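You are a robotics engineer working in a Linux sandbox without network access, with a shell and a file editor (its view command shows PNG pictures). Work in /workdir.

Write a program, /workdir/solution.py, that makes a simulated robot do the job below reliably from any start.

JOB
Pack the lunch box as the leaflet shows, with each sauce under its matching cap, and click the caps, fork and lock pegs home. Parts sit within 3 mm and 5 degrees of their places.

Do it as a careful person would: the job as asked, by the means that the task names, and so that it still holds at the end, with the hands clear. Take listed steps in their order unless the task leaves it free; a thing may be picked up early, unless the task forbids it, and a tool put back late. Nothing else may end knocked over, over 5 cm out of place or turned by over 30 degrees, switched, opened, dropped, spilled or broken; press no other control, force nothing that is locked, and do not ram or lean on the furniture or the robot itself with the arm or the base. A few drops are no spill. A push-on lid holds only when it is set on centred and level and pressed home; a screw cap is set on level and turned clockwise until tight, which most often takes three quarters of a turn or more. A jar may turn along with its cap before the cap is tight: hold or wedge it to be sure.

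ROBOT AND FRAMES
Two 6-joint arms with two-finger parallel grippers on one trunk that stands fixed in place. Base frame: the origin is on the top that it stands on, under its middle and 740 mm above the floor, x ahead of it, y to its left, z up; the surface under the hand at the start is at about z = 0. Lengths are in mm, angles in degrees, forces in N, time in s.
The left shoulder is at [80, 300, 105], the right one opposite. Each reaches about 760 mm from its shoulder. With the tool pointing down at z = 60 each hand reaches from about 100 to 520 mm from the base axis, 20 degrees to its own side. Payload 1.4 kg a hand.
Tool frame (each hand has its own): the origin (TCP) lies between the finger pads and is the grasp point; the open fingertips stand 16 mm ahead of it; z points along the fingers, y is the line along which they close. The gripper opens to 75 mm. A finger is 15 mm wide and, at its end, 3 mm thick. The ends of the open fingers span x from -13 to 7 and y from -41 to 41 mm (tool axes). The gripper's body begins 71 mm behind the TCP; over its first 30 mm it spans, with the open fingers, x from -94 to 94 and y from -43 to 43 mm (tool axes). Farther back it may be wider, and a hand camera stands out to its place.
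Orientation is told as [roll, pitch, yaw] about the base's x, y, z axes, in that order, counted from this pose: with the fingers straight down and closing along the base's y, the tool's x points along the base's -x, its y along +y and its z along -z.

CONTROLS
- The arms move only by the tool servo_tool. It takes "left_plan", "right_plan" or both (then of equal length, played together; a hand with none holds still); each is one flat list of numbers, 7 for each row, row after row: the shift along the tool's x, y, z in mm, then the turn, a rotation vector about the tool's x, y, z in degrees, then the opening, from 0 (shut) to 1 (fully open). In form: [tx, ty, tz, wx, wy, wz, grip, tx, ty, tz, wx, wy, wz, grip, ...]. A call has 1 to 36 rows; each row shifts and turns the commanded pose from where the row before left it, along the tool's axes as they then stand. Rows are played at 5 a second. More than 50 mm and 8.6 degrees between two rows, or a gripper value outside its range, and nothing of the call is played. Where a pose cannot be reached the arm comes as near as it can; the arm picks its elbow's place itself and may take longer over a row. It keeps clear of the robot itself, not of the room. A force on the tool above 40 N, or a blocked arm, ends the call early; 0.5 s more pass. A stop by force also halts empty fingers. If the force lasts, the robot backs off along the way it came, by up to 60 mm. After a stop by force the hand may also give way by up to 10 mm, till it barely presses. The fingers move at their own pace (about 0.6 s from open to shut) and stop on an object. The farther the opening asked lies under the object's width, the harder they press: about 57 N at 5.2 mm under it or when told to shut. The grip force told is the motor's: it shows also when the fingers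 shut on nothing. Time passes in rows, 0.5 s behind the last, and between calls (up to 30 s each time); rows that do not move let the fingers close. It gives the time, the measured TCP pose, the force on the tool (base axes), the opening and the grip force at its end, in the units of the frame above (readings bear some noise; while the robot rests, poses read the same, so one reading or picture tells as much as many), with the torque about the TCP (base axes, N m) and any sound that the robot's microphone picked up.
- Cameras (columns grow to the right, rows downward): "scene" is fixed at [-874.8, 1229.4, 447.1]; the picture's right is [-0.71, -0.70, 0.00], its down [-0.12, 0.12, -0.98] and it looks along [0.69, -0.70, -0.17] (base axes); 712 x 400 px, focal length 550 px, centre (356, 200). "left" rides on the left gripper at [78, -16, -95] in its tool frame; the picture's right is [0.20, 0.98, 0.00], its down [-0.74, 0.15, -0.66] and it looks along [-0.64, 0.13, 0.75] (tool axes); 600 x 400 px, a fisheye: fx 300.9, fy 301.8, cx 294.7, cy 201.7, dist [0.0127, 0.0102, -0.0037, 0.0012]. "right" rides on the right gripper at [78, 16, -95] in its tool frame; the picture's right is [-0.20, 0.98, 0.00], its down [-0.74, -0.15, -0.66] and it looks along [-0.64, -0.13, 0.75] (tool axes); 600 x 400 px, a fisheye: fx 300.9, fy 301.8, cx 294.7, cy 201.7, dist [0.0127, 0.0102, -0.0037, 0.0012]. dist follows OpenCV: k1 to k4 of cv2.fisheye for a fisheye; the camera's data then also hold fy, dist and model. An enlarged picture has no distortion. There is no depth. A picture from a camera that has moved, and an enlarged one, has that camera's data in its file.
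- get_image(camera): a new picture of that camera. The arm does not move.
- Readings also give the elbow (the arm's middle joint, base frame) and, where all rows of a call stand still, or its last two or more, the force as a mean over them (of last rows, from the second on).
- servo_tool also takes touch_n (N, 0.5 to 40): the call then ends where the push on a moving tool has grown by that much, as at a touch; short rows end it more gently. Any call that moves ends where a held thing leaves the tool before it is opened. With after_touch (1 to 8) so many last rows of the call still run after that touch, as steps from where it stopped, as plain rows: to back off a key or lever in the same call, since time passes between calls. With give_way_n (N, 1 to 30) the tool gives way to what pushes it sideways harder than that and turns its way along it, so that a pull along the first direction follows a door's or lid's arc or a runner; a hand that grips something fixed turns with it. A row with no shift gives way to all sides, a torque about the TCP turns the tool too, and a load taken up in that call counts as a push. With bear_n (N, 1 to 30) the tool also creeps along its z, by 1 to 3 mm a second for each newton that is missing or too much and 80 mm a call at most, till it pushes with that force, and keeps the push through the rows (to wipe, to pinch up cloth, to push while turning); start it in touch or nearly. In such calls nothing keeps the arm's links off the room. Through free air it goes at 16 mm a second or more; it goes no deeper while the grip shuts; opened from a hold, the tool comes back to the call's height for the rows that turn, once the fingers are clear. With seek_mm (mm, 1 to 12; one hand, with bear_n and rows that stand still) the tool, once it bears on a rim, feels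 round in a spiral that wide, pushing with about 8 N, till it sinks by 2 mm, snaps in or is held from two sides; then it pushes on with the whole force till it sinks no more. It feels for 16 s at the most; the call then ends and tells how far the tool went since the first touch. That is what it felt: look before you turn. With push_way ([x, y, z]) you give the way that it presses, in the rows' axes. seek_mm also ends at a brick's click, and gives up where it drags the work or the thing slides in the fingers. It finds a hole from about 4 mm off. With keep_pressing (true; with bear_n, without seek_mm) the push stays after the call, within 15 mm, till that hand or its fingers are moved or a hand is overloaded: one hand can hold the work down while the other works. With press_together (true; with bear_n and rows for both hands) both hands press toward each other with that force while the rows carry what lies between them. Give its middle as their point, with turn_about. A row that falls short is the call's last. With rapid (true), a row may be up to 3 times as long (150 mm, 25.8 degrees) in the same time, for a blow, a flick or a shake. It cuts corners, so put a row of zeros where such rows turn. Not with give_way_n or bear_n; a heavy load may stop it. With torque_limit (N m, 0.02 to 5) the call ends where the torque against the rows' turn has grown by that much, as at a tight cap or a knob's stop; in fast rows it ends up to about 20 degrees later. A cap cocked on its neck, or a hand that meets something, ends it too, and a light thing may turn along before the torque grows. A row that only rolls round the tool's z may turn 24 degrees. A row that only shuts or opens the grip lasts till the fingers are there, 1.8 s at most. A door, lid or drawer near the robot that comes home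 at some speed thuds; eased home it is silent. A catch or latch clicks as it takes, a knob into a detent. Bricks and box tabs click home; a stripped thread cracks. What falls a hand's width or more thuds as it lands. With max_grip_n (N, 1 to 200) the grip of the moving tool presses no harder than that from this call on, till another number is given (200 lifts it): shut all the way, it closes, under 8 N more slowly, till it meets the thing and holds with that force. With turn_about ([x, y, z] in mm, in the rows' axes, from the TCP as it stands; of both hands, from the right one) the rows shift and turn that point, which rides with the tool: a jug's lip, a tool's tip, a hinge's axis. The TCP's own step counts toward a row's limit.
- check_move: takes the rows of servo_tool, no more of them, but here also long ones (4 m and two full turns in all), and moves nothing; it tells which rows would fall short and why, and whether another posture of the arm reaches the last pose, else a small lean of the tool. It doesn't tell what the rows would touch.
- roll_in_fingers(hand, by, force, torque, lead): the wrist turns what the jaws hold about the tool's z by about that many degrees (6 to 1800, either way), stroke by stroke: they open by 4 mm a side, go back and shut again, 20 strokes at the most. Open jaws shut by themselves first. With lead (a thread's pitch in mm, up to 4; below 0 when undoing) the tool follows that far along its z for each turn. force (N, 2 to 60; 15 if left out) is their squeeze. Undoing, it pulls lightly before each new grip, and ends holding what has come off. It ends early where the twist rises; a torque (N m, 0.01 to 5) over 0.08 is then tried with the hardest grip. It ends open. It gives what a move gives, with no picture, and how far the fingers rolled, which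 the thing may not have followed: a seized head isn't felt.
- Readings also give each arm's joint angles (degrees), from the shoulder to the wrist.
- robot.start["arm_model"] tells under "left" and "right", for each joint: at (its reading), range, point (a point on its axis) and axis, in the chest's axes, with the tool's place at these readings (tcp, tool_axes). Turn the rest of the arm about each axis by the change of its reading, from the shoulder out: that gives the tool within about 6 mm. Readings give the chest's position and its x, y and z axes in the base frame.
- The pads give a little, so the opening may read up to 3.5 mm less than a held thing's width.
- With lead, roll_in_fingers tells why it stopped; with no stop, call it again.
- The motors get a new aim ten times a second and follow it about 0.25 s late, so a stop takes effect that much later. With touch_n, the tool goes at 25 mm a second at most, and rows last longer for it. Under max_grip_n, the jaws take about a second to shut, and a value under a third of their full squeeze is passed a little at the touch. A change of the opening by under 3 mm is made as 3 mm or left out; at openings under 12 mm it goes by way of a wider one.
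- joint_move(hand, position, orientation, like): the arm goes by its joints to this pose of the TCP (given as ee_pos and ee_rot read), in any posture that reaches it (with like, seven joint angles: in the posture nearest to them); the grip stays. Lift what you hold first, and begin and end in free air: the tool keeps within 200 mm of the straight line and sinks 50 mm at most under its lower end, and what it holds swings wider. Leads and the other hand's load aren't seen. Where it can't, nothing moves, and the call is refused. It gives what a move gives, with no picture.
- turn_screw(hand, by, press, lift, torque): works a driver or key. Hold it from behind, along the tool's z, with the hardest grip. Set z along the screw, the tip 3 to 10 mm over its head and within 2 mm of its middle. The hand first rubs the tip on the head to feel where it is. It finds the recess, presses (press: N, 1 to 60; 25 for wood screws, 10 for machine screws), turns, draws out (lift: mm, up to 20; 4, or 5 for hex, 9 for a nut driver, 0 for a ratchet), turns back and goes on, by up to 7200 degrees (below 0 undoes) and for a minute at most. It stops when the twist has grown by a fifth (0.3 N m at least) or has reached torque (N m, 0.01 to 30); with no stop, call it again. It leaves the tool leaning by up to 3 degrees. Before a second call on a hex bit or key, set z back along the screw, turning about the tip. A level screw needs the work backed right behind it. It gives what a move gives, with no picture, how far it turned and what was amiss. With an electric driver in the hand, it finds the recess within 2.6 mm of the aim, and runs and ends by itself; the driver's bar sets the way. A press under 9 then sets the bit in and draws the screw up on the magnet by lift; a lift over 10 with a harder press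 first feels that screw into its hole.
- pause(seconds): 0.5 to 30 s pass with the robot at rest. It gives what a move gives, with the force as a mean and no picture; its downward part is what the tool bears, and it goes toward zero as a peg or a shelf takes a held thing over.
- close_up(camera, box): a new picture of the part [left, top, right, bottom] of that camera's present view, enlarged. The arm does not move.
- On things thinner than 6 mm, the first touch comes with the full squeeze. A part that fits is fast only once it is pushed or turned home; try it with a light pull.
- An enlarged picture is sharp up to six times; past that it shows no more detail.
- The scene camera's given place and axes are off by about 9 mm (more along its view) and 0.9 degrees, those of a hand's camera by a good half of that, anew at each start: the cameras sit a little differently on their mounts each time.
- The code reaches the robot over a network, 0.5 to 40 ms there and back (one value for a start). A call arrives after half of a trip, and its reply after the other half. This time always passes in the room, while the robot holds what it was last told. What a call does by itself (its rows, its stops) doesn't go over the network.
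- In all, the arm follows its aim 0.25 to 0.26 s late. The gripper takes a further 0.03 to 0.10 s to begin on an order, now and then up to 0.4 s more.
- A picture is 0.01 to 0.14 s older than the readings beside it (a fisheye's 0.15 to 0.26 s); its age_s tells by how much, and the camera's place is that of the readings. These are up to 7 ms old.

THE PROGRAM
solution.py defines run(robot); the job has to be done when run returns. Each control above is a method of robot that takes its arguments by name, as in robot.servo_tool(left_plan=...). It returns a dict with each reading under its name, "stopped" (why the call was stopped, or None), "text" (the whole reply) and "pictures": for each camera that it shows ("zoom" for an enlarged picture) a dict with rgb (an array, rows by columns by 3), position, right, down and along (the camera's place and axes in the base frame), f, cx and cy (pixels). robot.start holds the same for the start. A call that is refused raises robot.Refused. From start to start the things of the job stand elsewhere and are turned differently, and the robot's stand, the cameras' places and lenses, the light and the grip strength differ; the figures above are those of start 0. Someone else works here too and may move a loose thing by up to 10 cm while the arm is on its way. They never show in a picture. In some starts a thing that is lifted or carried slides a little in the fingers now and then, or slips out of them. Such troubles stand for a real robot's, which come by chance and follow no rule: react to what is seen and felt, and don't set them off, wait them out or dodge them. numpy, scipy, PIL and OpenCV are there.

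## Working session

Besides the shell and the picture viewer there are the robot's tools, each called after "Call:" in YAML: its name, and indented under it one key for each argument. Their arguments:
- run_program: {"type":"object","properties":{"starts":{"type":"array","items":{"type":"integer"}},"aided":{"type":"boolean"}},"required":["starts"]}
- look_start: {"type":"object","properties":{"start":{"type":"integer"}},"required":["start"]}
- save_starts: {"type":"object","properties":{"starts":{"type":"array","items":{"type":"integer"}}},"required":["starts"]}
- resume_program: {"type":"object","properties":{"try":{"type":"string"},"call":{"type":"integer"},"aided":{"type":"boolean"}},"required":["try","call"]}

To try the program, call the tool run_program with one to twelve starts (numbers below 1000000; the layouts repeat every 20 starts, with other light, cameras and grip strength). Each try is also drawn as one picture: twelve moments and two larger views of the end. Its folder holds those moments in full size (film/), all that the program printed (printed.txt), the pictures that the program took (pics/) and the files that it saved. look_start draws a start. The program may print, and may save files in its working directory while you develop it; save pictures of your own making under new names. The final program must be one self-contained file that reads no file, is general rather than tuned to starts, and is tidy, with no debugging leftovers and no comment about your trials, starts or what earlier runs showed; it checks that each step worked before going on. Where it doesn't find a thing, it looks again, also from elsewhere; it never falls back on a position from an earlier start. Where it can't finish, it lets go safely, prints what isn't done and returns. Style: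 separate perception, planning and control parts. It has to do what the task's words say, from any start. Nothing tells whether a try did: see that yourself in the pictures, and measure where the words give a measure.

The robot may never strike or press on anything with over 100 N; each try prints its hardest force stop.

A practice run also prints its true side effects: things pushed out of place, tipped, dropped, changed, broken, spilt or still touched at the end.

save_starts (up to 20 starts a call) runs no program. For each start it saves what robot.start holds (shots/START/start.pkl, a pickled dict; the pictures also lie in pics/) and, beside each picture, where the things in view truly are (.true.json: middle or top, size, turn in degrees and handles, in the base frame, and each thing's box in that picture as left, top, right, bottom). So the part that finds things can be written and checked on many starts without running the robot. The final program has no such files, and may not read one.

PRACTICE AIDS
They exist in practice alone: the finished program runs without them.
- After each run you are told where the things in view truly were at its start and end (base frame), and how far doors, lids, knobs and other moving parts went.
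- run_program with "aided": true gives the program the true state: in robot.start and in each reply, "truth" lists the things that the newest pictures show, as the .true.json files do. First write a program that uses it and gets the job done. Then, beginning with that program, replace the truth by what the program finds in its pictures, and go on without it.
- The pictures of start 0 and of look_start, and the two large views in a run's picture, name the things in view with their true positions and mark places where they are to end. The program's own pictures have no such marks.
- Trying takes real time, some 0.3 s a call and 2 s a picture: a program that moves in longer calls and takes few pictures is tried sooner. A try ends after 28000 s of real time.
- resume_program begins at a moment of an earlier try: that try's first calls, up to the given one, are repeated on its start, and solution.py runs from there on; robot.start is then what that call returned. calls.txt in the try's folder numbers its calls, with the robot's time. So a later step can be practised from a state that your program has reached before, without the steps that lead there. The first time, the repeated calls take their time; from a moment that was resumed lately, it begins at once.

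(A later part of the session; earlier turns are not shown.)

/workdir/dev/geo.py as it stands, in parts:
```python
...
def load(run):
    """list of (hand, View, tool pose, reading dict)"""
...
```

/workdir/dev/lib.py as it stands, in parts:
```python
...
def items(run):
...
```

```bash
cd /workdir && cat src/c_vision.py && cat dev/lib.py && cat dev/base.py
```

```text
# ======================================================================================
# Perception: pictures
# ======================================================================================

# Each colour as log(red / green) and log(blue / green), and what its brightness counts for.
GAMMA = 1.0
AROUND = lambda a: a.mean(1, keepdims=True)
COLOURS = {
    "teal": (-0.85, 0.0, 0.0), "blue": (-0.7, 0.4, 0.0), "green": (-0.25, -0.8, 0.0),
    "red": (1.1, -0.05, 0.0), "orange": (0.6, -0.6, 0.0), "yellow": (0.2, -1.25, 0.0),
    "pink": (0.6, 0.25, 0.0), "white": (0.0, -0.05, 0.7), "dark": (0.0, 0.0, -0.7), "hole": (None, None, -0.7),
}


def unlikeness(rgb, colour):
    """How far each pixel is from the named colour. Only differences of it count for white and dark."""
    r, g, b = np.moveaxis(np.log(rgb + 12.0), -1, 0)
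    red, blue, light = COLOURS[colour]
    hue = 0 if red is None else np.hypot(r - g - red, b - g - blue)
    return hue - light * (g - (5.3 if light > 0 else 4.0))


class View:
    """A picture with its lens, its colours balanced by the given gains."""

    def __init__(self, picture, gains=(1, 1, 1)):
        light = cv2.GaussianBlur(picture["rgb"].astype(np.float32) ** GAMMA, (0, 0), 0.7)
        self.rgb = light ** (1 / GAMMA) * np.float32(gains)
        self.focal = np.array([picture["f"], picture.get("fy", picture["f"])])
        self.centre = np.array([picture["cx"], picture["cy"]]) - 0.5
        self.bend = np.r_[picture["dist"][::-1], 1] if picture.get("model") == "fisheye" else None

    def pixels(self, points):
        """Where points in the camera's axes appear."""
        side, ahead = points[..., :2], points[..., 2]
        if self.bend is None:
            return self.centre + self.focal * side / np.maximum(ahead, 1e-3)[..., None]
        off = np.linalg.norm(side, axis=-1) + 1e-9
        angle = np.arctan2(off, ahead)
        bent = angle * np.polyval(self.bend, np.minimum(angle, 1.5) ** 2)
        return self.centre + self.focal * side * (bent / off)[..., None]

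    def shows(self, pixels, margin=4):
        size = np.array(self.rgb.shape[1::-1])
        inside = ((pixels >= margin) & (pixels <= size - 1 - margin)).all(-1)
        if self.bend is not None:
            inside &= np.linalg.norm(pixels - self.centre, axis=-1) < 322 - margin
        return inside

    def colours(self, pixels):
        pixels = pixels.astype(np.float32)
        return cv2.remap(self.rgb, pixels[..., 0], pixels[..., 1], cv2.INTER_LINEAR, borderMode=cv2.BORDER_REPLICATE)

    def borders(self, pixels, normals, colour, reach, count=4):
        """For each pixel, the clearest places along its normal where the colour ends, and their worth."""
        steps = np.arange(-reach - 3, reach + 3.1, 0.5)
        line = pixels[:, None] + steps[None, :, None] * normals[:, None]
        beside = 1.2 * (normals[:, ::-1] * (1, -1))[:, None]
        rgb = (self.colours(line - beside) + self.colours(line) + self.colours(line + beside)) / 3
        light = rgb ** GAMMA
        around = (light[:, :-12] + light[:, 12:]).mean(-1, keepdims=True) / 2 + 1
        change = (light[:, 7:-5] - light[:, 5:-7]) / (GAMMA * AROUND(around) ** (1 - 1 / GAMMA))
        grey = change.mean(-1)
        slope = np.sqrt(grey ** 2 + 3 * ((change - grey[..., None]) ** 2).mean(-1))
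        unlike = unlikeness(rgb, colour)
        inner, outer = (unlike[:, :-12] + unlike[:, 2:-10]) / 2, (unlike[:, 12:] + unlike[:, 10:-2]) / 2
        worth = ramp(outer - inner, 0.03, 0.22) * ramp(-inner, -1.15, -0.6) * ramp(slope, 1.2, 6)
        worth[:, 1:-1] *= (slope[:, 1:-1] >= slope[:, :-2]) & (slope[:, 1:-1] > slope[:, 2:])
        worth[:, [0, -1]] = 0
        best = np.argsort(-worth * slope ** 0.3, axis=1)[:, :count].clip(1, slope.shape[1] - 2)
        row = np.arange(len(best))[:, None]
        before, at, after = slope[row, best - 1], slope[row, best], slope[row, best + 1]
        fine = (0.25 * (after - before) / np.maximum(2 * at - before - after, 1e-6)).clip(-0.25, 0.25)
        worth = worth[row, best] * (at / (at.max(1, keepdims=True) + 1e-6)) ** 0.5
        return steps[6:-6][best] + fine, worth * (np.diff(best, axis=1, prepend=-1) != 0)


class Contour:
    """The visible outline of a thing at frame (camera axes); others lists (solids, frame) that may hide it."""

    def __init__(self, view, solids, frame, others=(), spacing=4.0):
        eye = inverse(frame)[:3, 3]
        drawn = [solid for solid in solids if solid.colour]
        found = [solid.outline(eye, spacing / view.focal[0]) for solid in drawn]
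        points, out = np.concatenate([f[0] for f in found]), np.concatenate([f[1] for f in found])
        owners = np.repeat(np.arange(len(drawn)), [len(f[0]) for f in found])
        keep = view.shows(view.pixels(carry(frame, points)))
        points, out, owners = points[keep], out[keep], owners[keep]
        colours = np.array([solid.colour for solid in drawn])[owners]
        distance = np.linalg.norm(points - eye, axis=1)
        pixel = out * (distance / view.focal[0])[:, None]
        keep = np.ones(len(points), bool)
        for index, (group, there) in enumerate([(solids, frame), *others]):
            change = inverse(there) @ frame
            origin = carry(change, eye)
            outer = carry(change, points + pixel * (3.5 if index else 2.5))
            inner = carry(change, points - pixel * (3.5 if index else 0.5))
            for solid in group:
                if not solid.flat:
                    alike, behind = colours == solid.colour, solid.entry(origin, outer)
                    keep &= ~(alike & np.isfinite(behind))
                    keep &= alike & (index == 0) | (np.minimum(behind, solid.entry(origin, inner)) > 1 - 4.0 / distance)
        self.points, self.colours, self.owners = points[keep], colours[keep], owners[keep]
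        self.scale = view.focal[0] / distance[keep]
        self.pixels = view.pixels(carry(frame, self.points))
        along = view.pixels(carry(frame, self.points + 1e-3 * np.cross(out[keep], self.points - eye))) - self.pixels
        across = view.pixels(carry(frame, self.points + 0.1 * out[keep])) - self.pixels
        normals = along[:, ::-1] * (1, -1) / (np.linalg.norm(along, axis=1)[:, None] + 1e-12)
        self.normals = normals * np.sign((across * normals).sum(1))[:, None]

    def borders(self, view, reach):
        offsets, worth = np.zeros((2, len(self.points), 4))
        for colour in set(self.colours):
            mine = self.colours == colour
            offsets[mine], worth[mine] = view.borders(self.pixels[mine], self.normals[mine], colour, reach)
        return offsets, worth


@dataclass
class Match:
    """A correction of a thing's pose (in its own axes), its covariance, and how well the outline bears it out."""
    change: np.ndarray
    spread: np.ndarray
    support: float = 0.0
    length: float = 0.0


def guesses(rates, offsets, worth, spread, noise, count=120):
    """Pose corrections that each agree with a few borders drawn by chance."""
    dice = np.random.default_rng(len(rates))
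    changes, spreads = np.zeros((count, len(spread))), np.tile(spread, (count, 1, 1))
    chance = worth.max(1) + 1e-6
    for _ in range(14):
        point = dice.choice(len(rates), count, p=chance / chance.sum())
        pull = np.einsum("hij,hj->hi", spreads, rates[point])
        variance = (pull * rates[point]).sum(1) + (2 * noise[point]) ** 2
        miss = offsets[point] - (rates[point] * changes).sum(1)[:, None]
        odds = np.c_[worth[point] * np.exp(-0.5 * miss ** 2 / variance[:, None]), np.full(count, 0.05)]
        drawn = (odds.cumsum(1) < dice.random(count)[:, None] * odds.sum(1)[:, None]).sum(1)
        gain = pull * ((drawn < miss.shape[1]) / variance)[:, None]
        changes += gain * miss[np.arange(count), np.minimum(drawn, miss.shape[1] - 1)][:, None]
        spreads -= gain[:, :, None] * pull[:, None, :]
    return changes


def refine(changes, rates, offsets, worth, stiffness, noise, weight, widths):
    """Draws each correction toward the borders near it; gives them with their merits and information."""
    for width in widths:
        miss = offsets - (changes @ rates.T)[:, :, None]
        near = worth * np.exp(-0.5 * (miss / (width * noise[:, None])) ** 2)
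        share = near / (near.sum(2, keepdims=True) + 0.15) * (weight / noise ** 2)[:, None]
        information = np.einsum("hn,ni,nj->hij", share.sum(2), rates, rates, optimize=True) + stiffness
        changes = np.linalg.solve(information, ((share * offsets).sum(2) @ rates)[..., None])[..., 0]
    merit = 2 * weight * np.log1p(near.max(2) / 0.15).sum(1) - 0.5 * ((changes @ stiffness) * changes).sum(1)
    return changes, merit, information


def match(view, solids, frame, spread, others=()):
    """Fits a thing's outline to the picture, starting from frame with the covariance spread."""
    prior = block_diag(spread, 1.0)
    stiffness, change = np.linalg.inv(prior), np.zeros(7)
    for widest in (45, 10, 4, 2.5):
        contour = Contour(view, solids, frame @ pose_of(change), others)
        if len(contour.points) < 8:
            return Match(np.zeros(6), spread)
        rates = slopes(lambda step: (view.pixels(carry(frame @ pose_of(change[:6] + step), contour.points))
                                     * contour.normals).sum(1), 6)
        rates = np.c_[rates, np.hypot(0.15, 0.07 * contour.scale)]
        noise = np.hypot(0.3, 0.12 * contour.scale)
        doubt = np.sqrt(((rates @ prior) * rates).sum(1)).max()
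        reach = np.ceil(np.clip(3 * doubt + 2, 2.5, widest))
        offsets, worth = contour.borders(view, reach)
        offsets += (rates[:, :6] @ change[:6])[:, None]
        weight = min(0.5, 40 / len(rates))
        changes = change[None]
        if reach > 4:
            changes = np.r_[changes, guesses(rates, offsets, worth, prior, noise)]
            changes, merit, _ = refine(changes, rates, offsets, worth, stiffness, noise, weight, (4,))
            changes = changes[np.argsort(-merit)[:12]]
        changes, merit, information = refine(changes, rates, offsets, worth, stiffness, noise, weight, (3, 2, 1.5, 1.5))
        change = changes[merit.argmax()]
    found = ((np.abs(offsets - (rates @ change)[:, None]) < 2.5 * noise[:, None]) & (worth > 0.15)).any(1)
    spread = np.linalg.inv(information[merit.argmax()])[:6, :6]
    return Match(change[:6], spread, found.mean(), (4.0 / contour.scale[found]).sum())
import sys,pickle,json,time,glob
for _f in sorted(glob.glob('/workdir/src/[a-z]_*.py')):
    exec(compile(open(_f).read(),_f,'exec'))
from PIL import Image
from scipy.optimize import least_squares
np.set_printoptions(precision=2,suppress=True,linewidth=200)
def overlay(view,sets,scale=1):
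    im=cv2.resize(view.rgb.clip(0,255).astype(np.uint8),None,fx=scale,fy=scale,interpolation=cv2.INTER_CUBIC)
    for px,col in sets:
        for u,v in px:
            if abs(u)<5000 and abs(v)<5000: cv2.circle(im,(int(((u+.5)*scale-.5)*16),int(((v+.5)*scale-.5)*16)),14,col,-1,cv2.LINE_AA,4)
    return im
def sheet(ims,cols,out='/workdir/pics/m.png',scale=1):
    h=max(i.shape[0] for i in ims);w=max(i.shape[1] for i in ims)
    W=np.zeros((h*((len(ims)+cols-1)//cols),w*cols,3),np.uint8)
    for k,i in enumerate(ims): W[h*(k//cols):h*(k//cols)+i.shape[0],w*(k%cols):w*(k%cols)+i.shape[1]]=i
    if scale!=1: W=cv2.resize(W,None,fx=scale,fy=scale,interpolation=cv2.INTER_AREA)
    Image.fromarray(W).save(out)
def show(view,solids,T,others=(),scale=1):
    c=Contour(view,solids,T,others)
    if not len(c.points): return overlay(view,[],scale)
    o,w=c.borders(view,3);ok=((abs(o)<2.5*np.hypot(.3,.12*c.scale)[:,None])&(w>.15)).any(1)
    return overlay(view,[(c.pixels[~ok],(255,0,255)),(c.pixels[ok],(255,255,0))],scale)
def shape_rates(view,c,S,S2,T):
    """pixel shift of contour c when solids S become S2 (same corner order)"""
    out=np.zeros(len(c.points));S=[s for s in S if s.colour];S2=[s for s in S2 if s.colour]
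    for i,(a,b) in enumerate(zip(S,S2)):
        m=c.owners==i
        if not m.any() or np.allclose(a.corners,b.corners): continue
        if not hasattr(c,'loc'): c.loc={}
        if i not in c.loc:
            A,B=a.corners[a.edges[:,0]],a.corners[a.edges[:,1]];P=c.points[m][:,None]
            t=(((P-A)*(B-A)).sum(2)/((B-A)**2).sum(1)).clip(0,1)
            e=np.linalg.norm(A+t[...,None]*(B-A)-P,axis=2).argmin(1);c.loc[i]=(a.edges[e],t[np.arange(len(e)),e][:,None])
        e,t=c.loc[i]
        Q=b.corners[e[:,0]]*(1-t)+b.corners[e[:,1]]*t
        out[m]=((view.pixels(carry(T,Q))-c.pixels[m])*c.normals[m]).sum(1)
    return out
def bundle(V,model,d,free,reaches=(6,4,3,3),sig={},verbose=True):
    """V: dicts with view, id (shared pose), T via poses[id] @ v.get('L'); prior (T0, cov); others(v)"""
    d=dict(d);d0=dict(d);nf=len(free);groups={}
    for v in V: groups.setdefault(v.get('id',id(v)),[]).append(v)
    for reach in reaches:
        blocks=[];cache={}
        for g in groups.values():
            R=[];Y=[];W=[]
            for v in g:
                key=v.get('key',0)
                if key not in cache: cache[key]=(model(d,v),[model({**d,k:d[k]+.05},v) for k in free])
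                S,S2=cache[key];T=v['T'];w=v['view'];c=Contour(w,S,T,v.get('others',()))
                if len(c.points)<5: continue
                o,wt=c.borders(w,reach);k=(wt*np.exp(-.5*(o/reach*1.5)**2)).argmax(1);n=np.arange(len(k))
                J=slopes(lambda x:(w.pixels(carry(T@pose_of(x),c.points))*c.normals).sum(1),6)
                Js=np.array([shape_rates(w,c,S,s,T)/.05 for s in S2]).reshape(nf,len(n)).T
                R.append(np.c_[J,Js]);Y.append(o[n,k]);W.append(ramp(wt[n,k],.1,.5))
            if not R: continue
            T0,cov=g[0].get('prior',(g[0]['T'],np.eye(6)*100))
            blocks.append([np.concatenate(R),np.concatenate(Y),np.concatenate(W),np.linalg.inv(cov),six_of(inverse(g[0]['T'])@T0),g,np.zeros(6)])
        x=np.zeros(nf);pw=np.array([1/sig.get(k,3.)**2 for k in free])
        for _ in range(8):
            H=np.diag(pw);b=pw*[d0[k]-d[k] for k in free];keep=[];E=[]
            for R,Y,W,Pi,m,g,p in blocks:
                e=Y-R@np.r_[p,x];ww=W/(1+(e/max(.35,reach/6))**2);E.append(e[W>.5])
                A=(R.T*ww)@R;y=(R.T*ww)@Y;A[:6,:6]+=Pi;y[:6]+=Pi@m
                Ai=np.linalg.inv(A[:6,:6]);H=H+A[6:,6:]-A[6:,:6]@Ai@A[:6,6:];b=b+y[6:]-A[6:,:6]@Ai@y[:6];keep.append((Ai,A[:6,6:],y[:6]))
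            x=np.linalg.solve(H,b) if nf else x
            for bl,(Ai,B,y) in zip(blocks,keep): bl[6]=Ai@(y-B@x)
        for bl in blocks:
            for v in bl[5]: v['T']=v['T']@pose_of(bl[6])
        for k,s in zip(free,x): d[k]+=s
    E=np.concatenate(E);sd=np.sqrt(np.diag(np.linalg.inv(H))) if nf else []
    if verbose: print('n',len(E),'med',np.median(abs(E)).round(3),'p90',np.percentile(abs(E),90).round(2),' '.join(f'{k}={d[k]:.2f}({s:.2f})' for k,s in zip(free,sd)))
    return d
def nominal(h):
    s=1 if h=='left' else -1
    a=np.array([-0.643,0.133*s,0.754]);r=np.array([0.2026*s,0.979,0]);a/=np.linalg.norm(a);r-=a*(r@a);r/=np.linalg.norm(r)
    return pose([77.9,-16.1*s,-94.7],np.c_[r,np.cross(a,r),a])
def cam_cov(T,sig):
    """covariance of thing-frame perturbation from camera-frame sigmas"""
    A=slopes(lambda x:six_of(inverse(T)@pose_of(x)@T),6)
    return A@np.diag(np.square(sig))@A.T
def items(run):
    from base import ik,rpy_to_R
    L=pickle.load(open(f'/workdir/runs/{run}/log.pkl','rb'));out=[];last=None;cmd={}
    tr={t['name']:t for t in L[0][2]['truth']}
    for n,k,r in L:
        if n=='servo_tool': cmd['left' if 'left_plan' in k else 'right']=k['cmd']
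        if 'left_ee_pos' in r: last=r
        if 'tag' in k:
            h=k['camera'];p=list(r['pictures'].values())[0]
            out.append(dict(hand=h,tag=k['tag'],pic=p,rd=last,qc=ik(h,*cmd[h]),q=ik(h,last[h+'_ee_pos'],rpy_to_R(last[h+'_ee_rot']))))
    return out,tr
import numpy as np, pickle
from scipy.spatial.transform import Rotation as Rot
R0 = np.diag([-1.0, 1.0, -1.0])
def rpy_to_R(rpy):
    return Rot.from_euler("xyz", rpy, degrees=True).as_matrix() @ R0
def R_to_rpy(R):
    return Rot.from_matrix(R @ R0).as_euler("xyz", degrees=True)
LOG=[]
class Rec:
    def __init__(s, robot):
        s.r=robot; s.last=robot.start; s.grip={'left':1.0,'right':1.0}
        LOG.append(('start',{},robot.start))
    def call(s,name,**kw):
        r=getattr(s.r,name)(**kw)
        LOG.append((name,kw,r))
        if 'left_ee_pos' in r or 'right_ee_pos' in r: s.last={**s.last,**r}
        return r
    def pose(s,h):
        return np.array(s.last[h+'_ee_pos']), rpy_to_R(s.last[h+'_ee_rot'])
    def rel(s,h,dp,dR=np.eye(3),step=40,astep=8,hold=0,grip=None,**kw):
        p,R=s.pose(h)
        if grip is not None: s.grip[h]=grip
        rv=Rot.from_matrix(dR).as_rotvec()
        n=max(1,int(np.ceil(max(np.linalg.norm(dp)/step,np.degrees(np.linalg.norm(rv))/astep))))
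        rows=[]
        for i in range(n):
            Ri=Rot.from_rotvec(rv*i/n).as_matrix()@R
            rows+=list(Ri.T@np.array(dp)/n)+list(np.degrees(Ri.T@rv/n))+[s.grip[h]]
        rows+=[0,0,0,0,0,0,s.grip[h]]*hold
        return s.call('servo_tool',**{h+'_plan':[float(x) for x in rows]},**kw)
    def goto(s,h,p1,rpy,**kw):
        p,R=s.pose(h)
        return s.rel(h,np.array(p1)-p,rpy_to_R(rpy)@R.T,**kw)
    def show(s,h,tag=''):
        l=s.last
        print(tag,h,l['time_s'],l[h+'_ee_pos'],l[h+'_ee_rot'],'F',l[h+'_force'],'w',l[h+'_width'],'q',l[h+'_joint angles'],l['stopped'])
def dump():
    pickle.dump(LOG,open('log.pkl','wb'))
def rotm(ax,deg):
    return Rot.from_rotvec(np.array(ax,float)*np.radians(deg)).as_matrix()
def ik(side,p,R):
    """q = base yaw, shoulder, elbow, wrist pitch, wrist yaw, roll as read (left signs)"""
    sg=1 if side=='left' else -1
    w=np.array(p)-166.3*R[:,2]-44.0*R[:,0]-[60,300*sg,105]
    az=np.arctan2(w[1],w[0])
    Rz=rotm([0,0,1],np.degrees(az))
    z=Rz.T@R[:,2]
    pit=np.arctan2(-z[2],z[0]); yaw=np.arcsin(z[1])
    r=np.hypot(w[0],w[1])-20-74.05*np.cos(pit); h=w[2]+74.05*np.sin(pit)
    d=np.hypot(r,h); l1,l2=264.0,np.hypot(245,60)
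    c=(l1*l1+d*d-l2*l2)/(2*l1*d)
    if abs(c)>1: return None
    q2=np.arctan2(r,h)-np.arccos(c)
    e=np.array([r-l1*np.sin(q2),h-l1*np.cos(q2)])
    fp=np.arctan2(-e[1],e[0])+np.arctan2(60,245)
    M=(Rz@rotm([0,1,0],np.degrees(pit))@rotm([0,0,1],np.degrees(yaw))).T@R
    roll=np.arctan2(-M[1,0],-M[2,0])
    return np.array([-sg*np.degrees(az),np.degrees(q2),90+np.degrees(fp-q2),np.degrees(pit-fp),90+sg*np.degrees(yaw),sg*np.degrees(roll)])
def proj(pic,P):
    P=np.atleast_2d(P)-pic['position']
    c=P@np.array([pic['right'],pic['down'],pic['along']]).T
    if pic.get('model')=='fisheye':
        r=np.hypot(c[:,0],c[:,1])+1e-9; t=np.arctan2(r,c[:,2]); k=pic['dist']
        d=t*(1+k[0]*t**2+k[1]*t**4+k[2]*t**6+k[3]*t**8)/r
        return np.c_[pic['cx']+pic['f']*d*c[:,0],pic['cy']+pic['fy']*d*c[:,1]]
    return np.c_[pic['cx']+pic['f']*c[:,0]/c[:,2],pic['cy']+pic['f']*c[:,1]/c[:,2]]
class Arm(Rec):
    def __init__(s,robot):
        super().__init__(robot)
        s.cmd={h:s.pose(h) for h in('left','right')}
    def go(s,h,p1,R1,step=40,astep=8,hold=0,grip=None,**kw):
        if np.shape(R1)==(3,): R1=rpy_to_R(R1)
        p,R=s.cmd[h]; p1=np.array(p1,float)
        if grip is not None: s.grip[h]=grip
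        rv=Rot.from_matrix(R1@R.T).as_rotvec(); dp=p1-p
        n=max(1,int(np.ceil(max(np.linalg.norm(dp)/step,np.degrees(np.linalg.norm(rv))/astep))))
        rows=[]
        for i in range(n):
            Ri=Rot.from_rotvec(rv*i/n).as_matrix()@R
            rows+=list(Ri.T@dp/n)+list(np.degrees(Ri.T@rv/n))+[s.grip[h]]
        rows+=[0,0,0,0,0,0,s.grip[h]]*hold
        s.cmd[h]=(p1,R1)
        return s.call('servo_tool',**{h+'_plan':[float(x) for x in rows]},**kw)
    def look(s,h): return s.call('get_image',camera=h)['pictures'][h]
    def zoom(s,h,pic,P,w):
        u,v=proj(pic,P)[0]
        u=float(np.clip(u,w/2,600-w/2)); v=float(np.clip(v,w/3,400-w/3))
        return s.call('close_up',camera=h,box=[int(u-w/2),int(v-w/3),int(u+w/2),int(v+w/3)])['pictures']['zoom']
def truth(r,name):
    return [t for t in r['truth'] if t['name']==name]
```

```bash
cd /workdir && cat dev/g3.py; echo ------; cat dev/g4.py; echo ------; cat dev/g6.py; echo ------; cat dev/g7.py; echo -----; cat dev/g7b.py; echo -----; cat dev/k1.py; echo ----; cat dev/k8.py; echo; cat dev/k4.py
```

```text
from geo import *
def ice(d):
    S=[block(-d['iw']-3,d['iw']+3,-d['iy'],d['iy'],0,16,'blue',0,d['ib'])]
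    for sg in(1,-1):
        b=block(d['ix'],d['il'],-d['ih'],d['ih'],0,16,'blue',d['ir'],d['ib']).corners
        b=b[b[:,0]>60]
        e=[(x,s*(y-c),z) for x,y in((d['iw'],d['iy']),(d['ix'],d['ih'])) for s in(1,-1) for c,z in((d['ib'],0),(0,d['ib']),(0,16-d['ib']),(d['ib'],16))]
        S.append(Solid(np.r_[b,e]*(sg,1,1),'blue'))
    return S
def roll(prof,col,ry,rz,zc=16):
    a=np.arange(20)*np.pi/10
    return Solid([(x,ry*k*np.cos(t),zc+rz*k*np.sin(t)) for x,k in prof for t in a],col)
def wrapm(d):
    return [roll([(-d['wb'],1),(d['wb'],1)],'red',d['wy'],d['wz'],d['wc'])]+[roll([(s*d['wb'],1),(s*d['wp'],1)],'white',d['wy'],d['wz'],d['wc']) for s in(1,-1)]+\
      [roll([(s*d['wp'],d['wk']/17),(s*d['wq'],d['wk']/17),(s*d['wl'],d['we']/17)],'green',d['wy'],d['wz'],d['wc']) for s in(1,-1)]
def div(d,L):
    return [block(-L,L,-d['dt'],d['dt'],0,d['dh'],'white'),block(-d['tl'],d['tl'],-d['tt'],d['tt'],d['tz0'],d['tz1'],'white',d['tr'],d['tb'])]
def pot(d,c): return [lathe([(d['sr']-.05,d['sz']-.5),(d['sr'],d['sz'])],c)]
def peg(d): return [lathe([(d['pr']-d['pb0'],d['pz0']),(d['pr'],d['pz0']+d['pb0']),(d['pr'],30-d['pb']),(d['pr']-d['pb'],30)],'orange')]
d=dict(iw=21,iy=14,ix=29,il=78,ih=24,ir=6,ib=2,wb=6,wy=17,wz=16,wc=16,wp=37,wk=16.5,wq=60,wl=69,we=12,dt=2,dh=50,tl=15,tt=6,tz0=38,tz1=52,tr=2,tb=1.5,sr=16.5,sz=38,pr=9,pb0=1,pz0=14,pb=2,L1=91,L2=36.5)
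pos=dict(ice=(417,387),wrap=(347,387),long=(287,375),short=(287,240),k=(232,370),m=(232,300),y=(232,440),p1=(417,240),p2=(352,240))
for k,(x,y) in pos.items(): d[k+'X']=x-325;d[k+'Y']=y-335
def groups(d,v):
    F=lambda k:flat_pose(d[k+'X'],d[k+'Y'],4,-90)
    return [(ice(d),F('ice')),(wrapm(d),F('wrap')),(div(d,d['L1']),F('long')),(div(d,d['L2']),F('short')),(pot(d,'red'),F('k')),(pot(d,'yellow'),F('m')),(pot(d,'white'),F('y')),(peg(d),F('p1')),(peg(d),F('p2'))]
def moved(S,F): return [Solid(carry(F,s.corners),s.colour) for s in S]
if __name__=='__main__':
    V=[v for v in load('007_start4') if v['zoom']][:9]
    B=flat_pose(335.5,319,0,0.8)
    err=small_pose([5,0,0,0,-2.5,4.5])
    allS=[s for S,F in groups(d,0) for s in moved(S,F) if s.colour!='white']
    for v in V:
        w=v['view'];v['T']=fit6(w,allS,inverse(w.stated@err)@B,reaches=(40,40,30,20,12,8,5))[0]
    d=bundle(V,groups,d,[],reaches=(12,8,5))
    d=bundle(V,groups,d,'iw iy ix ir ib wb wy wz wc wp wk wq wl we dt dh tl tt tz0 tz1 sr sz pr pz0 pb wrapX wrapY'.split(),reaches=(8,5,3,3))
    ims=[]
    for v in V:
        w=v['view'];print(np.round(six_of(inverse(w.stated)@B@inverse(v['T'])),1))
        ims.append(overlay(w,[(w.pixels(carry(v['T']@F,contour(w,S,v['T']@F)[0])),(255,0,255)) for S,F in groups(d,v)])[::-1,::-1])
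    sheet(ims[:6],3,'/workdir/pics/m.png')
    pickle.dump((V,d),open('trayviews.pkl','wb'))
------
from geo import *
from g3 import moved
def lid(d):
    S=[block(-95,95,-d['hw'],d['hw'],d['z0'],d['z1'],'white',d['r'],d['bev'])]
    for sg in(1,-1): S.append(block(-d['ew'],d['ew'],*sorted((sg*70,sg*d['ey'])),d['ez0'],d['ez1'],'white'))
    return S
def top(d):
    return thin([block(d['hx']-d['hl'],d['hx']+d['hl'],d['hy']-d['ht'],d['hy']+d['ht'],d['z1'],31,'teal',d['hr'],d['hb']),
      block(d['cx']-d['cl'],d['cx']+d['cl'],d['cy']-d['ct'],d['cy']+d['ct'],d['z1'],d['cz'],'teal')])
def cap(d,c): return [lathe([(d['cr'],0),(d['cr'],12-d['cb']),(d['cr']-d['cb'],12)],c)]
def fork(d):
    S=[block(d['f0'],d['f1'],-d['fw'],d['fw'],0,d['fh'],'green',d['fb'],d['fb'])]
    pl=lambda P:Solid([(x,y,z) for x,y in P for z in(d['tz0'],d['tz1'])],'green')
    S.append(pl([(x,s*y) for x,y in((d['f1']-1,d['nw']),(d['sx'],d['sw']),(d['gx'],d['gw'])) for s in(1,-1)]))
    for s in(1,-1): S.append(pl([(d['gx']-1,s*d['gw']),(d['gx']-1,s*d['gi']),(d['tx'],s*d['to']),(d['tx'],s*d['ti'])]))
    S.append(pl([(d['gx']-1,s*d['mi']) for s in(1,-1)]+[(d['tx'],s*d['mt']) for s in(1,-1)]))
    return S
d=dict(hw=75,z0=5,z1=9,r=10,bev=1,ew=15,ey=99,ez0=5,ez1=9,hx=0,hl=32,hy=8,ht=7,hr=3,hb=2,cx=0,cl=17,cy=-42,ct=8,cz=19,cr=20.5,cb=1,
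  f0=-64,f1=24,fw=6,fh=11,fb=1.5,tz0=3,tz1=7,nw=5,sx=35,sw=12,gx=45,gw=12,gi=6,tx=64,to=11,ti=8.5,mi=2.5,mt=1,
  fX=-8,fY=-124,fZ=11,rX=145.5,rY=-60.5,wX=145,wY=8,yX=145,yY=76)
def groups(d,v):
    F=lambda k:flat_pose(d[k+'X'],d[k+'Y'],4,0)
    return [(lid(d),flat_pose(0,0,4)),(top(d),flat_pose(0,0,4)),(cap(d,'red'),F('r')),(cap(d,'white'),F('w')),(cap(d,'yellow'),F('y')),(fork(d),flat_pose(d['fX'],d['fY'],d['fZ']))]
if __name__=='__main__':
    V=[v for v in load('006_start4') if v['zoom'] and v['cam']=='right']
    B=flat_pose(345,-245,0,-78)
    allS=[s for S,F in groups(d,0) for s in moved(S,F)]
    for v in V:
        w=v['view'];T=inverse(w.stated)@B
        T=fit6(w,[s for s in allS if s.colour!='white'],T,reaches=(50,40,30,20,12))[0]
        v['T']=T
    d=bundle(V,groups,d,'hy cy fX fY rX rY wX wY yX yY'.split(),reaches=(20,12,8,5))
    d=bundle(V,groups,d,'hw z0 z1 r ew ey ez0 ez1 hx hl hy ht hb cx cl cy ct cz cr cb f1 fw fh tz0 tz1 nw sx sw gx gw gi tx to ti mi mt fX fY rX rY wX wY yX yY'.split(),reaches=(8,8,5,5,3,3))
    ims=[]
    for v in V:
        w=v['view'];print(np.round(six_of(inverse(w.stated)@B@inverse(v['T'])),1))
        ims.append(overlay(w,[(w.pixels(carry(v['T']@F,contour(w,S,v['T']@F)[0])),(255,0,255)) for S,F in groups(d,v)])[::-1,::-1])
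    sheet(ims[:6],3,'/workdir/pics/m.png')
    pickle.dump((V,d),open('tray2views.pkl','wb'))
------
from lib import *
LV=[15.5,13,3,-5,-12,-25,-45,-55]
d=dict(p=6.5,p0=5.3,s=0.06,iz=-1)
for k,(xm,t) in enumerate([(-3,2.4),(-5.5,3.2),(-14,4.8),(-21,6.2),(-27,7.3),(-39,12.6),(-86,21),(-92,25)]):
    d[f'm{k}']=xm;d[f't{k}']=t
def finger(d,half,sg):
    def ring(k):
        z=d.get(f'z{k}',LV[k]);p=d.get(f'p{k}',d['p']);i=max(0,d['s']*(d['iz']-z))
        return [(p,sg*(half+i),z),(p,sg*(half+d[f't{k}']),z),(d[f'm{k}'],sg*(half+i),z),(d[f'm{k}'],sg*(half+i+.7*(d[f't{k}']-i)),z)]
    return [Solid(ring(k)+ring(k+1),'dark') for k in range(len(LV)-1)]
def model(d,v): return finger(d,v['key'],1)+finger(d,v['key'],-1)
top=[block(-130,8,-90,90,-120,-50)]
if __name__=='__main__':
    from base import rpy_to_R
    V=[]
    for s in range(20):
        st=pickle.load(open(f'../shots/{s}/start.pkl','rb'))
        for h in('left','right'): V.append(dict(view=View(st['pictures'][h]),key=37.5,hand=h,id=f'{s}{h}'))
    for s in(4,13,16):
        for v in [v for v in items(f'011_start{s}')[0] if v['tag']=='finger']:
            V.append(dict(view=View(v['pic']),key=round(v['rd'][v['hand']+'_width']/2,1),hand=v['hand'],id=f"{s}{v['hand']}"))
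    first={}
    for v in V:
        T=inverse(nominal(v['hand']));cov=cam_cov(T,[3,3,6,.3,.3,.3]);v['prior']=(T,cov/4)
        if v['id'] not in first:
            m=match(v['view'],model(d,v),T,cov,[(top,T)]);first[v['id']]=T@pose_of(m.change);print(round(m.support,2),end=' ')
        v['T']=first[v['id']];v['others']=[(top,v['T'])]
    n=range(len(LV))
    free=[f'{c}{k}' for c in 'mt' for k in n if c+str(k) not in('m0','m6','m7')]+['s','iz','p0','p']
    sig={k:2 for k in free};sig['s']=.02;sig['iz']=4;sig['p0']=.5;sig['p']=.3
    for it in range(2):
        E=np.array([six_of(v['prior'][0]@inverse(v['T'])) for v in V[:40]]).mean(0);print(E)
        for v in V:
            v['T']=pose_of(np.r_[E[:3],0,0,0])@v['T'];v['keep']=v['prior'];v['prior']=(v['T'],v['prior'][1]/1e4)
        d=bundle(V,model,d,free,reaches=(14,8,5) if it==0 else (5,),sig=sig,verbose=False)
        for v in V: v['prior']=v['keep']
        d=bundle(V,model,d,free,reaches=(5,3,3),sig=sig,verbose=False)
    bundle(V,model,d,[],reaches=(3,))
    print({k:round(float(x),2) for k,x in d.items()})
    E=np.array([six_of(v['prior'][0]@inverse(v['T'])) for v in V[:40]])
    print(E[0::2].mean(0).round(2),E[1::2].mean(0).round(2),E.std(0).round(2))
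    sheet([show(v['view'],model(d,v),v['T'],v['others'],2)[300:700,300:900] for v in V[40:43]+V[-5:-2]],3)
    pickle.dump((d,{v['id']:inverse(v['T']) for v in V}),open('fd.pkl','wb'))
------
from lib import *
from g6 import finger
from k4 import fd,MM,top
def model(d,v):
    rings=[level(rounded(-d['bx']+d['bb'],d['bx']-d['bb'],-d['by']+d['bb'],d['by']-d['bb'],d['r']-d['bb']),d['z0']),level(rounded(-d['bx'],d['bx'],-d['by'],d['by'],d['r']),d['z0']+d['bb']),
      level(rounded(-95,95,-d['ty'],d['ty'],d['r']),d['h']-d['tb']),level(rounded(-95+d['tb'],95-d['tb'],-d['ty']+d['tb'],d['ty']-d['tb'],d['r']-d['tb']),d['h'])]
    S=[Solid(np.concatenate(rings),'teal')]+[block(-d['ew'],d['ew'],s*70,s*d['ey'],d['ez0'],d['ez1'],'teal') for s in(1,-1)]
    return S+[disc(d['hr'],d['ez1'],'hole',0,s*d['hy']) for s in(1,-1)]
d=dict(bx=95,by=75,bb=1.3,r=10,z0=0,ty=75,h=66,tb=1.3,ew=15,ey=99,ez0=56,ez1=65.6,hr=4.7,hy=88)
O=pickle.load(open('k2.pkl','rb'));V=[];i=0
for s in(4,13,16):
    I,_=items(f'011_start{s}')
    for h in('left','right'):
        for v in I:
            if v['hand']!=h or v['tag'] not in('box','small','down'): continue
            o=O[i];i+=1
            if o['good']>.88 and (o['tag']=='box' or i%10==0):
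                V.append(dict(view=View(v['pic']),T=o['T'],others=[(finger(fd,37.5,1)+finger(fd,37.5,-1)+top,inverse(o['M']))]))
    del I
T0=[v['T'] for v in V]
d=bundle(V,model,d,[k for k in d if k not in('z0','h')],reaches=(3,3,2))
print(np.std([six_of(inverse(a)@v['T']) for a,v in zip(T0,V)],0))
d=bundle(V,model,d,[k for k in d if k not in('z0',)],reaches=(2,2))
sheet([show(v['view'],model(d,v),v['T'],v['others'],1.5) for v in V[40:100:10]],2)
-----
from lib import *
import lib
lib.GAMMA=float(sys.argv[1])
from g6 import finger
from k4 import fd,MM,top
def model(d,v):
    rings=[level(rounded(-d['bx']+d['bb'],d['bx']-d['bb'],-d['by']+d['bb'],d['by']-d['bb'],d['r']-d['bb']),d['z0']),level(rounded(-d['bx'],d['bx'],-d['by'],d['by'],d['r']),d['z0']+d['bb']),
      level(rounded(-95,95,-d['ty'],d['ty'],d['r']),d['h']-d['tb']),level(rounded(-95+d['tb'],95-d['tb'],-d['ty']+d['tb'],d['ty']-d['tb'],d['r']-d['tb']),d['h'])]
    S=[Solid(np.concatenate(rings),'teal')]+[block(-d['ew'],d['ew'],s*70,s*d['ey'],d['ez0'],d['ez1'],'teal') for s in(1,-1)]
    return S+[disc(d['hr'],d['ez1'],'hole',0,s*d['hy']) for s in(1,-1)]
d=dict(bx=95,by=75,bb=4.3,r=10,z0=0,ty=75,h=66,tb=1.3,ew=15,ey=99,ez0=56,ez1=65.6,hr=4.4,hy=88)
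O=pickle.load(open('k2.pkl','rb'));V=[];i=0
for s in(4,13,16):
    I,_=items(f'011_start{s}')
    for h in('left','right'):
        for v in I:
            if v['hand']!=h or v['tag'] not in('box','small','down'): continue
            o=O[i];i+=1
            if o['good']>.88 and (o['tag']=='box' or i%10==0):
                V.append(dict(view=View(v['pic']),T=o['T'],others=[(finger(fd,37.5,1)+finger(fd,37.5,-1)+top,inverse(o['M']))]))
    del I
T0=[v['T'] for v in V]
d=bundle(V,model,d,[k for k in d if k not in('z0','h')],reaches=(3,3,2))
-----
from geo import *
from base import rpy_to_R, ik
from g5 import nominal
def chain(side,q):
    sg=1 if side=='left' else -1
    T=pose((60,300*sg,105),turn((0,0,-sg*q[0])));F=[T]
    T=T@pose((20,0,0),turn((0,q[1],0)));F.append(T)
    T=T@pose((0,0,264),turn((0,q[2]-90,0)));F.append(T)
    T=T@pose((245,0,60),turn((0,q[3],0)));F.append(T)
    T=T@pose((74.05,0,0),turn((0,0,sg*(q[4]-90))));F.append(T)
    T=T@pose((0,0,0),turn((-sg*q[5],0,0)));F.append(T)
    return T@pose((166.3,0,-44),np.array([[0,0,1],[0,1,0],[-1,0,0.]])),F
def qof(v,h): return ik(h,v['rd'][h+'_ee_pos'],rpy_to_R(v['rd'][h+'_ee_rot']))
if __name__=='__main__':
    A,_=pickle.load(open('fingerviews.pkl','rb'))
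    M=inverse([v for v in A if v['id']=='4left'][0]['T']) if 0 else inverse([v for v in A if v.get('id')=='4left'][0]['T'])
    print('mount err',six_of(inverse(nominal('left'))@M).round(1))
    V=[dict(v,g=0) for v in pickle.load(open('boxviews.pkl','rb')) if v['zoom']]+[dict(v,g=1) for v in pickle.load(open('trayviews.pkl','rb'))[0]]
    B=[(254,19,108),(335.5,319,0.8)]
    for v in V: v['q']=qof(v,'left')
    print(np.round(chain('left',V[0]['q'])[0],2),V[0]['rd']['left_ee_pos'])
    def res(x,full=False):
        r=[]
        for v in V:
            b=np.array(B[v['g']])+x[6+3*v['g']:9+3*v['g']]
            T,F=chain('left',v['q'])
            arm=[np.hypot(*(T[:2,3]-F[k][:2,3])) for k in(1,2)]
            dq=x[:6].copy();dq[1]+=x[12]*(arm[0]-350)/300;dq[2]+=x[13]*(arm[1]-200)/300
            C=chain('left',v['q']+dq)[0]@M@small_pose(x[14:20])
            e=six_of(inverse(C@inverse(M))@flat_pose(b[0],b[1],0,b[2])@inverse(v['T'])@inverse(M))
            r.append(e)
        r=np.array(r)
        if full: return r
        return np.r_[(r/[.5,.5,.5,.15,.15,.15]).ravel(),x[:6]/3,x[6:12]/.3,x[12:14]/1,x[14:20]/[1,1,1,.3,.3,.3]]
    x=least_squares(res,np.zeros(20)).x
    print(x.round(2));
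    for v,e in zip(V,res(x,True)): print(v['q'].round(0),e.round(2))
----
from lib import *
O=pickle.load(open('k2.pkl','rb'))
def rots(axis,deg):
    return Rotation.from_rotvec(np.radians(deg)[:,None]*np.array(axis,float)).as_matrix()
def chainv(side,Q,ex):
    sg=1 if side=='left' else -1;n=len(Q);T=np.tile(np.eye(4),(n,1,1))
    steps=[((60,300*sg,105),(0,0,-sg),0),((20,0,0),(0,1,0),0),((0,0,264),(0,1,0),90),((245,0,60),(0,1,0),0),((74.05,0,0),(0,0,sg),90),((0,0,0),(-sg,0,0),0)]
    for j,(p,a,z) in enumerate(steps):
        A=np.tile(np.eye(4),(n,1,1));A[:,:3,:3]=rots(a,Q[:,j]-z)
        T=T@pose(p)@pose_of(ex[j])@A
    return T@pose((166.3,0,-44),np.array([[0,0,1],[0,1,0],[-1,0,0.]]))
from k6 import gravity
def run(s,h,use,show=False):
    V=[o for o in O if o['s']==s and o['hand']==h]
    Q=np.array([o['q'] for o in V]);G=np.array([gravity(h,q) for q in Q]);G-=G.mean(0)
    good=np.array([o['good']>.8 for o in V]);big=np.array([o['tag']=='box' for o in V]);wt=np.where(big,1,.4)[:,None]
    Ti=np.array([inverse(o['T']) for o in V]);Mi=inverse(V[0]['M']);B=V[0]['B']
    Wt=np.array([np.linalg.cholesky(np.linalg.inv(o['cov']*2+np.diag([.2,.2,.2,.03,.03,.03])**2)).T for o in V])
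    S=dict(off=[3]*6,bl=[.3]*6,fl=[.3]*6,lin=[1]*6,mt=[1.5,1.5,1.5,.3,.3,.3],b=[.3,.3,.3],base=[3,3,3,1,1,1e-4],ua=[1e-4,1e-4,1,1,1e-4,1],fa=[1,1,1,1,1e-4,1],wr=[1,1,1,1,1,1],sc=[.02],sn=[.5]*12)
    names=['off','mt','b','bl']+use.split();sig=np.concatenate([S[k] for k in names]);cut=np.cumsum([len(S[k]) for k in names])[:-1]
    def res(x,full=False):
        p={k:np.zeros(len(v)) for k,v in S.items()};p.update(zip(names,np.split(x*sig,cut)))
        L=Q.copy()
        for i in range(1,len(Q)): L[i]=np.clip(L[i-1],Q[i]-abs(p['bl']),Q[i]+abs(p['bl']))
        qq=L+p['off']+p['fl']*G+p['lin']*(Q-Q.mean(0))/100+p['sn'][:6]*np.sin(np.radians(4*Q))+p['sn'][6:]*np.cos(np.radians(4*Q))
        z=np.zeros(6);C=chainv(h,qq,[p['base'],z,p['ua'],p['fa'],z,p['wr']])@pose_of(p['mt'])
        T2=Ti.copy();T2[:,:3,3]*=1+p['sc'][0]
        E=T2@Mi@np.linalg.inv(C)@B@flat_pose(p['b'][0],p['b'][1],0,p['b'][2])
        r=np.c_[E[:,:3,3],np.degrees(Rotation.from_matrix(E[:,:3,:3]).as_rotvec())]
        if full: return r,p
        e=(np.einsum('nij,nj->ni',Wt,r))[good];n=np.linalg.norm(e,axis=1,keepdims=True)
        return np.r_[(e*wt[good]*np.sqrt(np.log1p(n**2/12)*12)/n).ravel(),x]
    x0=np.zeros(len(sig));x0[15:21]=.2
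    f=least_squares(res,x0,max_nfev=30);r,p=res(f.x,True)
    mad=lambda a:np.median(abs(a),0)*1.48
    print(s,h,f'{use:22s}',round(f.cost),'big',mad(r[good&big]),'small',mad(r[good&~big]))
    if show: print('    ',' '.join(f'{k} {p[k].round(3 if k=="sc" else 2)}' for k in names))
    return V,r
if __name__=='__main__':
  for s,h in((13,'left'),(13,'right'),(16,'right'),(4,'left')):
        for u in('','base','ua','fa','wr','sc','fl','lin','sn'): run(s,h,u)
        run(s,h,'base ua fa wr sc fl lin',True)

from lib import *
from g6 import finger
from k1 import chain
fd,MM=pickle.load(open('fd.pkl','rb'))
BOX=[block(-95,95,-75,75,0,66,'teal',10,1.3)]+[block(-15,15,s*70,s*99,56,65.6,'teal') for s in(1,-1)]
top=[block(-130,8,-90,90,-120,-50)]
if __name__=='__main__':
  O=[];ims=[]
  for s in(4,13,16):
    V,tr=items(f'011_start{s}')
    t=tr['lunch box'];B=flat_pose(*t['centre'][:2],0,t['yaw'])
    for h in('left','right'):
        err=np.eye(4);first=True;M=MM[f'{s}{h}']
        for v in V:
            if v['hand']!=h or v['tag'] not in('box','small','down'): continue
            w=View(v['pic']);half=v['rd'][h+'_width']/2
            oth=[(finger(fd,half,1)+finger(fd,half,-1)+top,inverse(M))]
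            tool=chain(h,v['q'])[0]
            T=inverse(tool@err@M)@B;cov=cam_cov(T,[8,8,8,3,3,3] if first else [6,6,5,1.5,1.5,1.5])
            m=match(w,BOX,T,cov,oth);T=T@pose_of(m.change)
            e=inverse(tool)@B@inverse(T)@inverse(M)
            if m.support>0.7: err=e;first=False
            O.append(dict(s=s,hand=h,q=v['q'],qc=v['qc'],T=T,B=B,M=M,good=m.support,cov=m.spread,tag=v['tag']))
            if 0: print(v['tag'],v['q'].round(0),six_of(e),round(m.support,2),np.sqrt(np.diag(m.spread)))
            if m.support<0.7: ims.append(show(w,BOX,T,oth))
  pickle.dump(O,open('k2.pkl','wb'))
  print(np.percentile([o['good'] for o in O],[0,2,5,20,50]));sheet(ims[:9],3)
```

```bash
cd /workdir && cat solution.py | tail -60; python3 -c "
import pickle,json
s=pickle.load(open('shots/0/start.pkl','rb'))
print(s.keys()); print(json.dumps(s['arm_model'])[:2500]); print({k:(v if k!='rgb' else v.shape) for k,v in s['pictures']['left'].items()})
print(s['text'][:1500])
"; ls shots/0 shots/0/pics; ls runs/006_start4 runs/007_start4; df -h /workdir
```

```text
        s.cmd[h]=(p1,R1)
        return s.call('servo_tool',**{h+'_plan':[float(x) for x in rows]},**kw)
    def look(s,h): return s.call('get_image',camera=h)['pictures'][h]
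    def zoom(s,h,pic,P,w):
        u,v=proj(pic,P)[0]
        u=float(np.clip(u,w/2,600-w/2)); v=float(np.clip(v,w/3,400-w/3))
        return s.call('close_up',camera=h,box=[int(u-w/2),int(v-w/3),int(u+w/2),int(v+w/3)])['pictures']['zoom']
def truth(r,name):
    return [t for t in r['truth'] if t['name']==name]
LIM=np.array([[-145,170],[-85,115],[5,172],[-83,83],[5,175],[-112,112]])
def ok(h,p,R):
    q=ik(h,p,R)
    return q is not None and (q>LIM[:,0]).all() and (q<LIM[:,1]).all()
def run(robot):
    a=Arm(robot); rng=np.random.default_rng(int(abs(robot.start['left_ee_pos'][0])*10))
    T={t['name']:np.array(t['centre']) for t in robot.start['truth']}
    for h,sg,other in(('left',1,'ice pack'),('right',-1,'lunch box lid')):
        cur=[np.array([0,0,0.])]
        def go(p,rpy,hold=3,**kw):
            p0=a.cmd[h][0]; n=int(abs(rpy[2]-cur[0][2])//100)+1
            for i in range(1,n+1):
                r=a.go(h,p0+(p-p0)*i/n,list(cur[0]+(np.array(rpy)-cur[0])*i/n),hold=hold if i==n else 0,**kw)
                LOG[-1][1]['cmd']=a.cmd[h]
                if 'out of reach' in r['text'] or r['stopped']: print('!!',h); a.cmd[h]=a.pose(h)
            cur[0]=np.array(rpy,float)
        def shot(P,w,tag):
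            p,R=a.pose(h)
            al=R@[-0.643,0.133*sg,0.754];ri=R@[0.2026*sg,0.979,0]
            pic=dict(position=p+R@[78,-16*sg,-95],right=ri,down=np.cross(al,ri),along=al,f=300.9,fy=301.8,cx=294.7,cy=201.7,dist=[0.0127,0.0102,-0.0037,0.0012],model='fisheye')
            if w: a.zoom(h,pic,P,w)
            else: a.look(h)
            LOG[-1][1]['tag']=tag
        def sample(c,zlo):
            while True:
                rpy=[rng.uniform(-8,8),rng.uniform(-12,5),rng.uniform(-170,170)]
                R=rpy_to_R(rpy)
                p=np.array([c[0],c[1],0])+R[:,0]*rng.uniform(10,90)+R[:,1]*rng.uniform(-70,70); p[2]=rng.uniform(zlo,zlo+60)
                if ok(h,p,R) and 130<p[0]<400 and ok(h,p+[0,0,12],R): return p,rpy
        go(np.array([260,330*sg,140.]),[0,0,0])
        for g in(1,0.6,0.25,0.0,1):
            go(a.cmd[h][0],[0,0,0],grip=g,hold=2); p,R=a.pose(h); shot(p-R[:,2]*15,330,'finger')
        for i in range(6):
            p,rpy=sample(T[other]-[50,0,0],105); go(p,rpy); shot(T[other],0,'tray')
        go(np.array([260,250*sg,150.]),[0,0,-30*sg])
        for i in range(30):
            p,rpy=sample(T['lunch box'],108); go(p,rpy); shot(T['lunch box'],0,'box')
        R=rpy_to_R([0,0,-50*sg]); p0=T['lunch box']+R[:,0]*60; p0[2]=115
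        go(p0,[0,0,-50*sg])
        for i in range(30):
            go(p0+rng.normal(0,[4,2][i%2],3),np.array([0,0,-50*sg])+rng.normal(0,[1,.4][i%2],3)); shot(T['lunch box'],330,'small')
        for i in range(40):
            s=[1,2,4][i%3]
            go(a.cmd[h][0]*0.7+0.3*p0+rng.normal(0,s,3),cur[0]*0.7+0.3*np.array([0,0,-50*sg])+rng.normal(0,s/3,3),hold=2)
        go(p0+[0,0,25],[0,0,-50*sg])
        for i in range(45):
            go(p0+[0,0,25-(i+1)*1.0],[0,0,-50*sg],hold=1)
            if i%3==0: shot(T['lunch box'],330,'down')
        go(p0,[0,0,-50*sg])
        go(np.array([200,300*sg,150.]),[0,0,0])
    dump()
dict_keys(['stopped', 'text', 'time_s', 'left_ee_pos', 'left_ee_rot', 'left_force', 'left_wrist_torque', 'left_width', 'left_finger_force', 'left_joint angles', 'left_elbow', 'right_ee_pos', 'right_ee_rot', 'right_force', 'right_wrist_torque', 'right_width', 'right_finger_force', 'right_joint angles', 'right_elbow', 'chest position', 'chest axes', 'pictures', 'arm_model'])
{"left": {"at": [0.44, 25.32, 0.0, 75.9, 79.71, 89.74, 0.52], "range": [[-148.0, 173.0], [-88.0, 118.0], [0.0, 0.0], [2.0, 175.0], [-88.0, 88.0], [2.0, 178.0], [-118.0, 118.0]], "point": [[60.0, 300.0, -40.9], [80.0, 299.8, 0.0], [80.0, 299.8, 0.0], [192.9, 299.0, 238.7], [444.9, 297.0, 249.9], [483.2, 296.8, 175.2], [443.1, 296.9, 140.6]], "axis": [[0.0, 0.0, -1.0], [0.0076, 1.0, 0.0], [0.0, 0.0, 0.0], [0.0076, 1.0, 0.0], [0.0076, 1.0, 0.0], [0.9998, -0.0076, -0.0163], [0.0163, 0.0045, 0.9999]], "slides": [false, false, false, false, false, false, false], "tcp": [397.0, 296.3, 10.3], "tool_axes": [[-0.9999, -0.0014, 0.0164], [-0.0014, 1.0, -0.0045], [-0.0163, -0.0045, -0.9999]]}, "right": {"at": [0.43, 26.21, 0.0, 73.54, 81.8, 89.58, 0.52], "range": [[-148.0, 173.0], [-88.0, 118.0], [0.0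, 0.0], [2.0, 175.0], [-88.0, 88.0], [2.0, 178.0], [-118.0, 118.0]], "point": [[60.0, -300.0, -40.9], [80.0, -299.8, 0.0], [80.0, -299.8, 0.0], [196.6, -298.9, 236.9], [448.2, -297.1, 254.6], [485.7, -296.8, 179.5], [445.2, -296.8, 145.3]], "axis": [[0.0, 0.0, 1.0], [-0.0075, 1.0, 0.0], [0.0, 0.0, 0.0], [-0.0075, 1.0, 0.0], [-0.0075, 1.0, 0.0], [-0.9996, -0.0075, 0.027], [-0.027, 0.0071, -0.9996]], "slides": [false, false, false, false, false, false, false], "tcp": [397.7, -295.8, 15.5], "tool_axes": [[-0.9996, 0.0015, 0.0271], [0.0017, 1.0, 0.0071], [-0.027, 0.0071, -0.9996]]}}
{'position': array([320.6, 280. , 210.6]), 'right': array([-2.031e-01,  9.792e-01, -3.000e-04]), 'down': array([0.7489, 0.1555, 0.6442]), 'along': array([ 0.6309,  0.1306, -0.7648]), 'f': 300.9, 'cx': 294.7, 'cy': 201.7, 'fy': 301.8, 'dist': array([ 0.0127,  0.0102, -0.0037,  0.0012]), 'model': 'fisheye', 'age_s': 0.229, 'rgb': (400, 600, 3)}
time_s: 0.0
left_ee_pos: [397.1, 296.4, 115.2]
left_ee_rot: [-0.3, 0.9, 0.1]
left_force: [0.2, -0.5, 0.2]
left_wrist_torque: [-0.02, 0.0, -0.01]
left_width: 75.0
left_finger_force: 0.1
left_joint angles: [0.4, 25.3, 0.0, 75.9, 79.7, 89.7, 0.5]
left_elbow: [192.9, 299.2, 343.9]
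right_ee_pos: [397.7, -295.8, 120.6]
right_ee_rot: [0.4, 1.6, -0.1]
right_force: [-0.1, -0.5, 0.4]
right_wrist_torque: [0.02, -0.01, -0.03]
right_width: 75.0
right_finger_force: 0.1
right_joint angles: [0.4, 26.2, 0.0, 73.5, 81.8, 89.6, 0.5]
right_elbow: [196.9, -299.0, 342.0]
chest position: [-0.0, -0.1, 105.0]
chest axes: [[1.0, 0.0, 0.0], [0.0, 1.0, 0.0], [0.0, 0.0, 1.0]]
shots/0:
pics
start.pkl

shots/0/pics:
000_left.json
000_left.png
000_left.true.json
000_right.json
000_right.png
000_right.true.json
000_scene.json
000_scene.png
000_scene.true.json
runs/006_start4:
calls.txt
film.png
log.pkl
pics
printed.txt
solution.py

runs/007_start4:
calls.txt
film.png
log.pkl
pics
printed.txt
solution.py
Filesystem      Size  Used Avail Use% Mounted on
/dev/vda        252G  2.1G   80G   3% /
```

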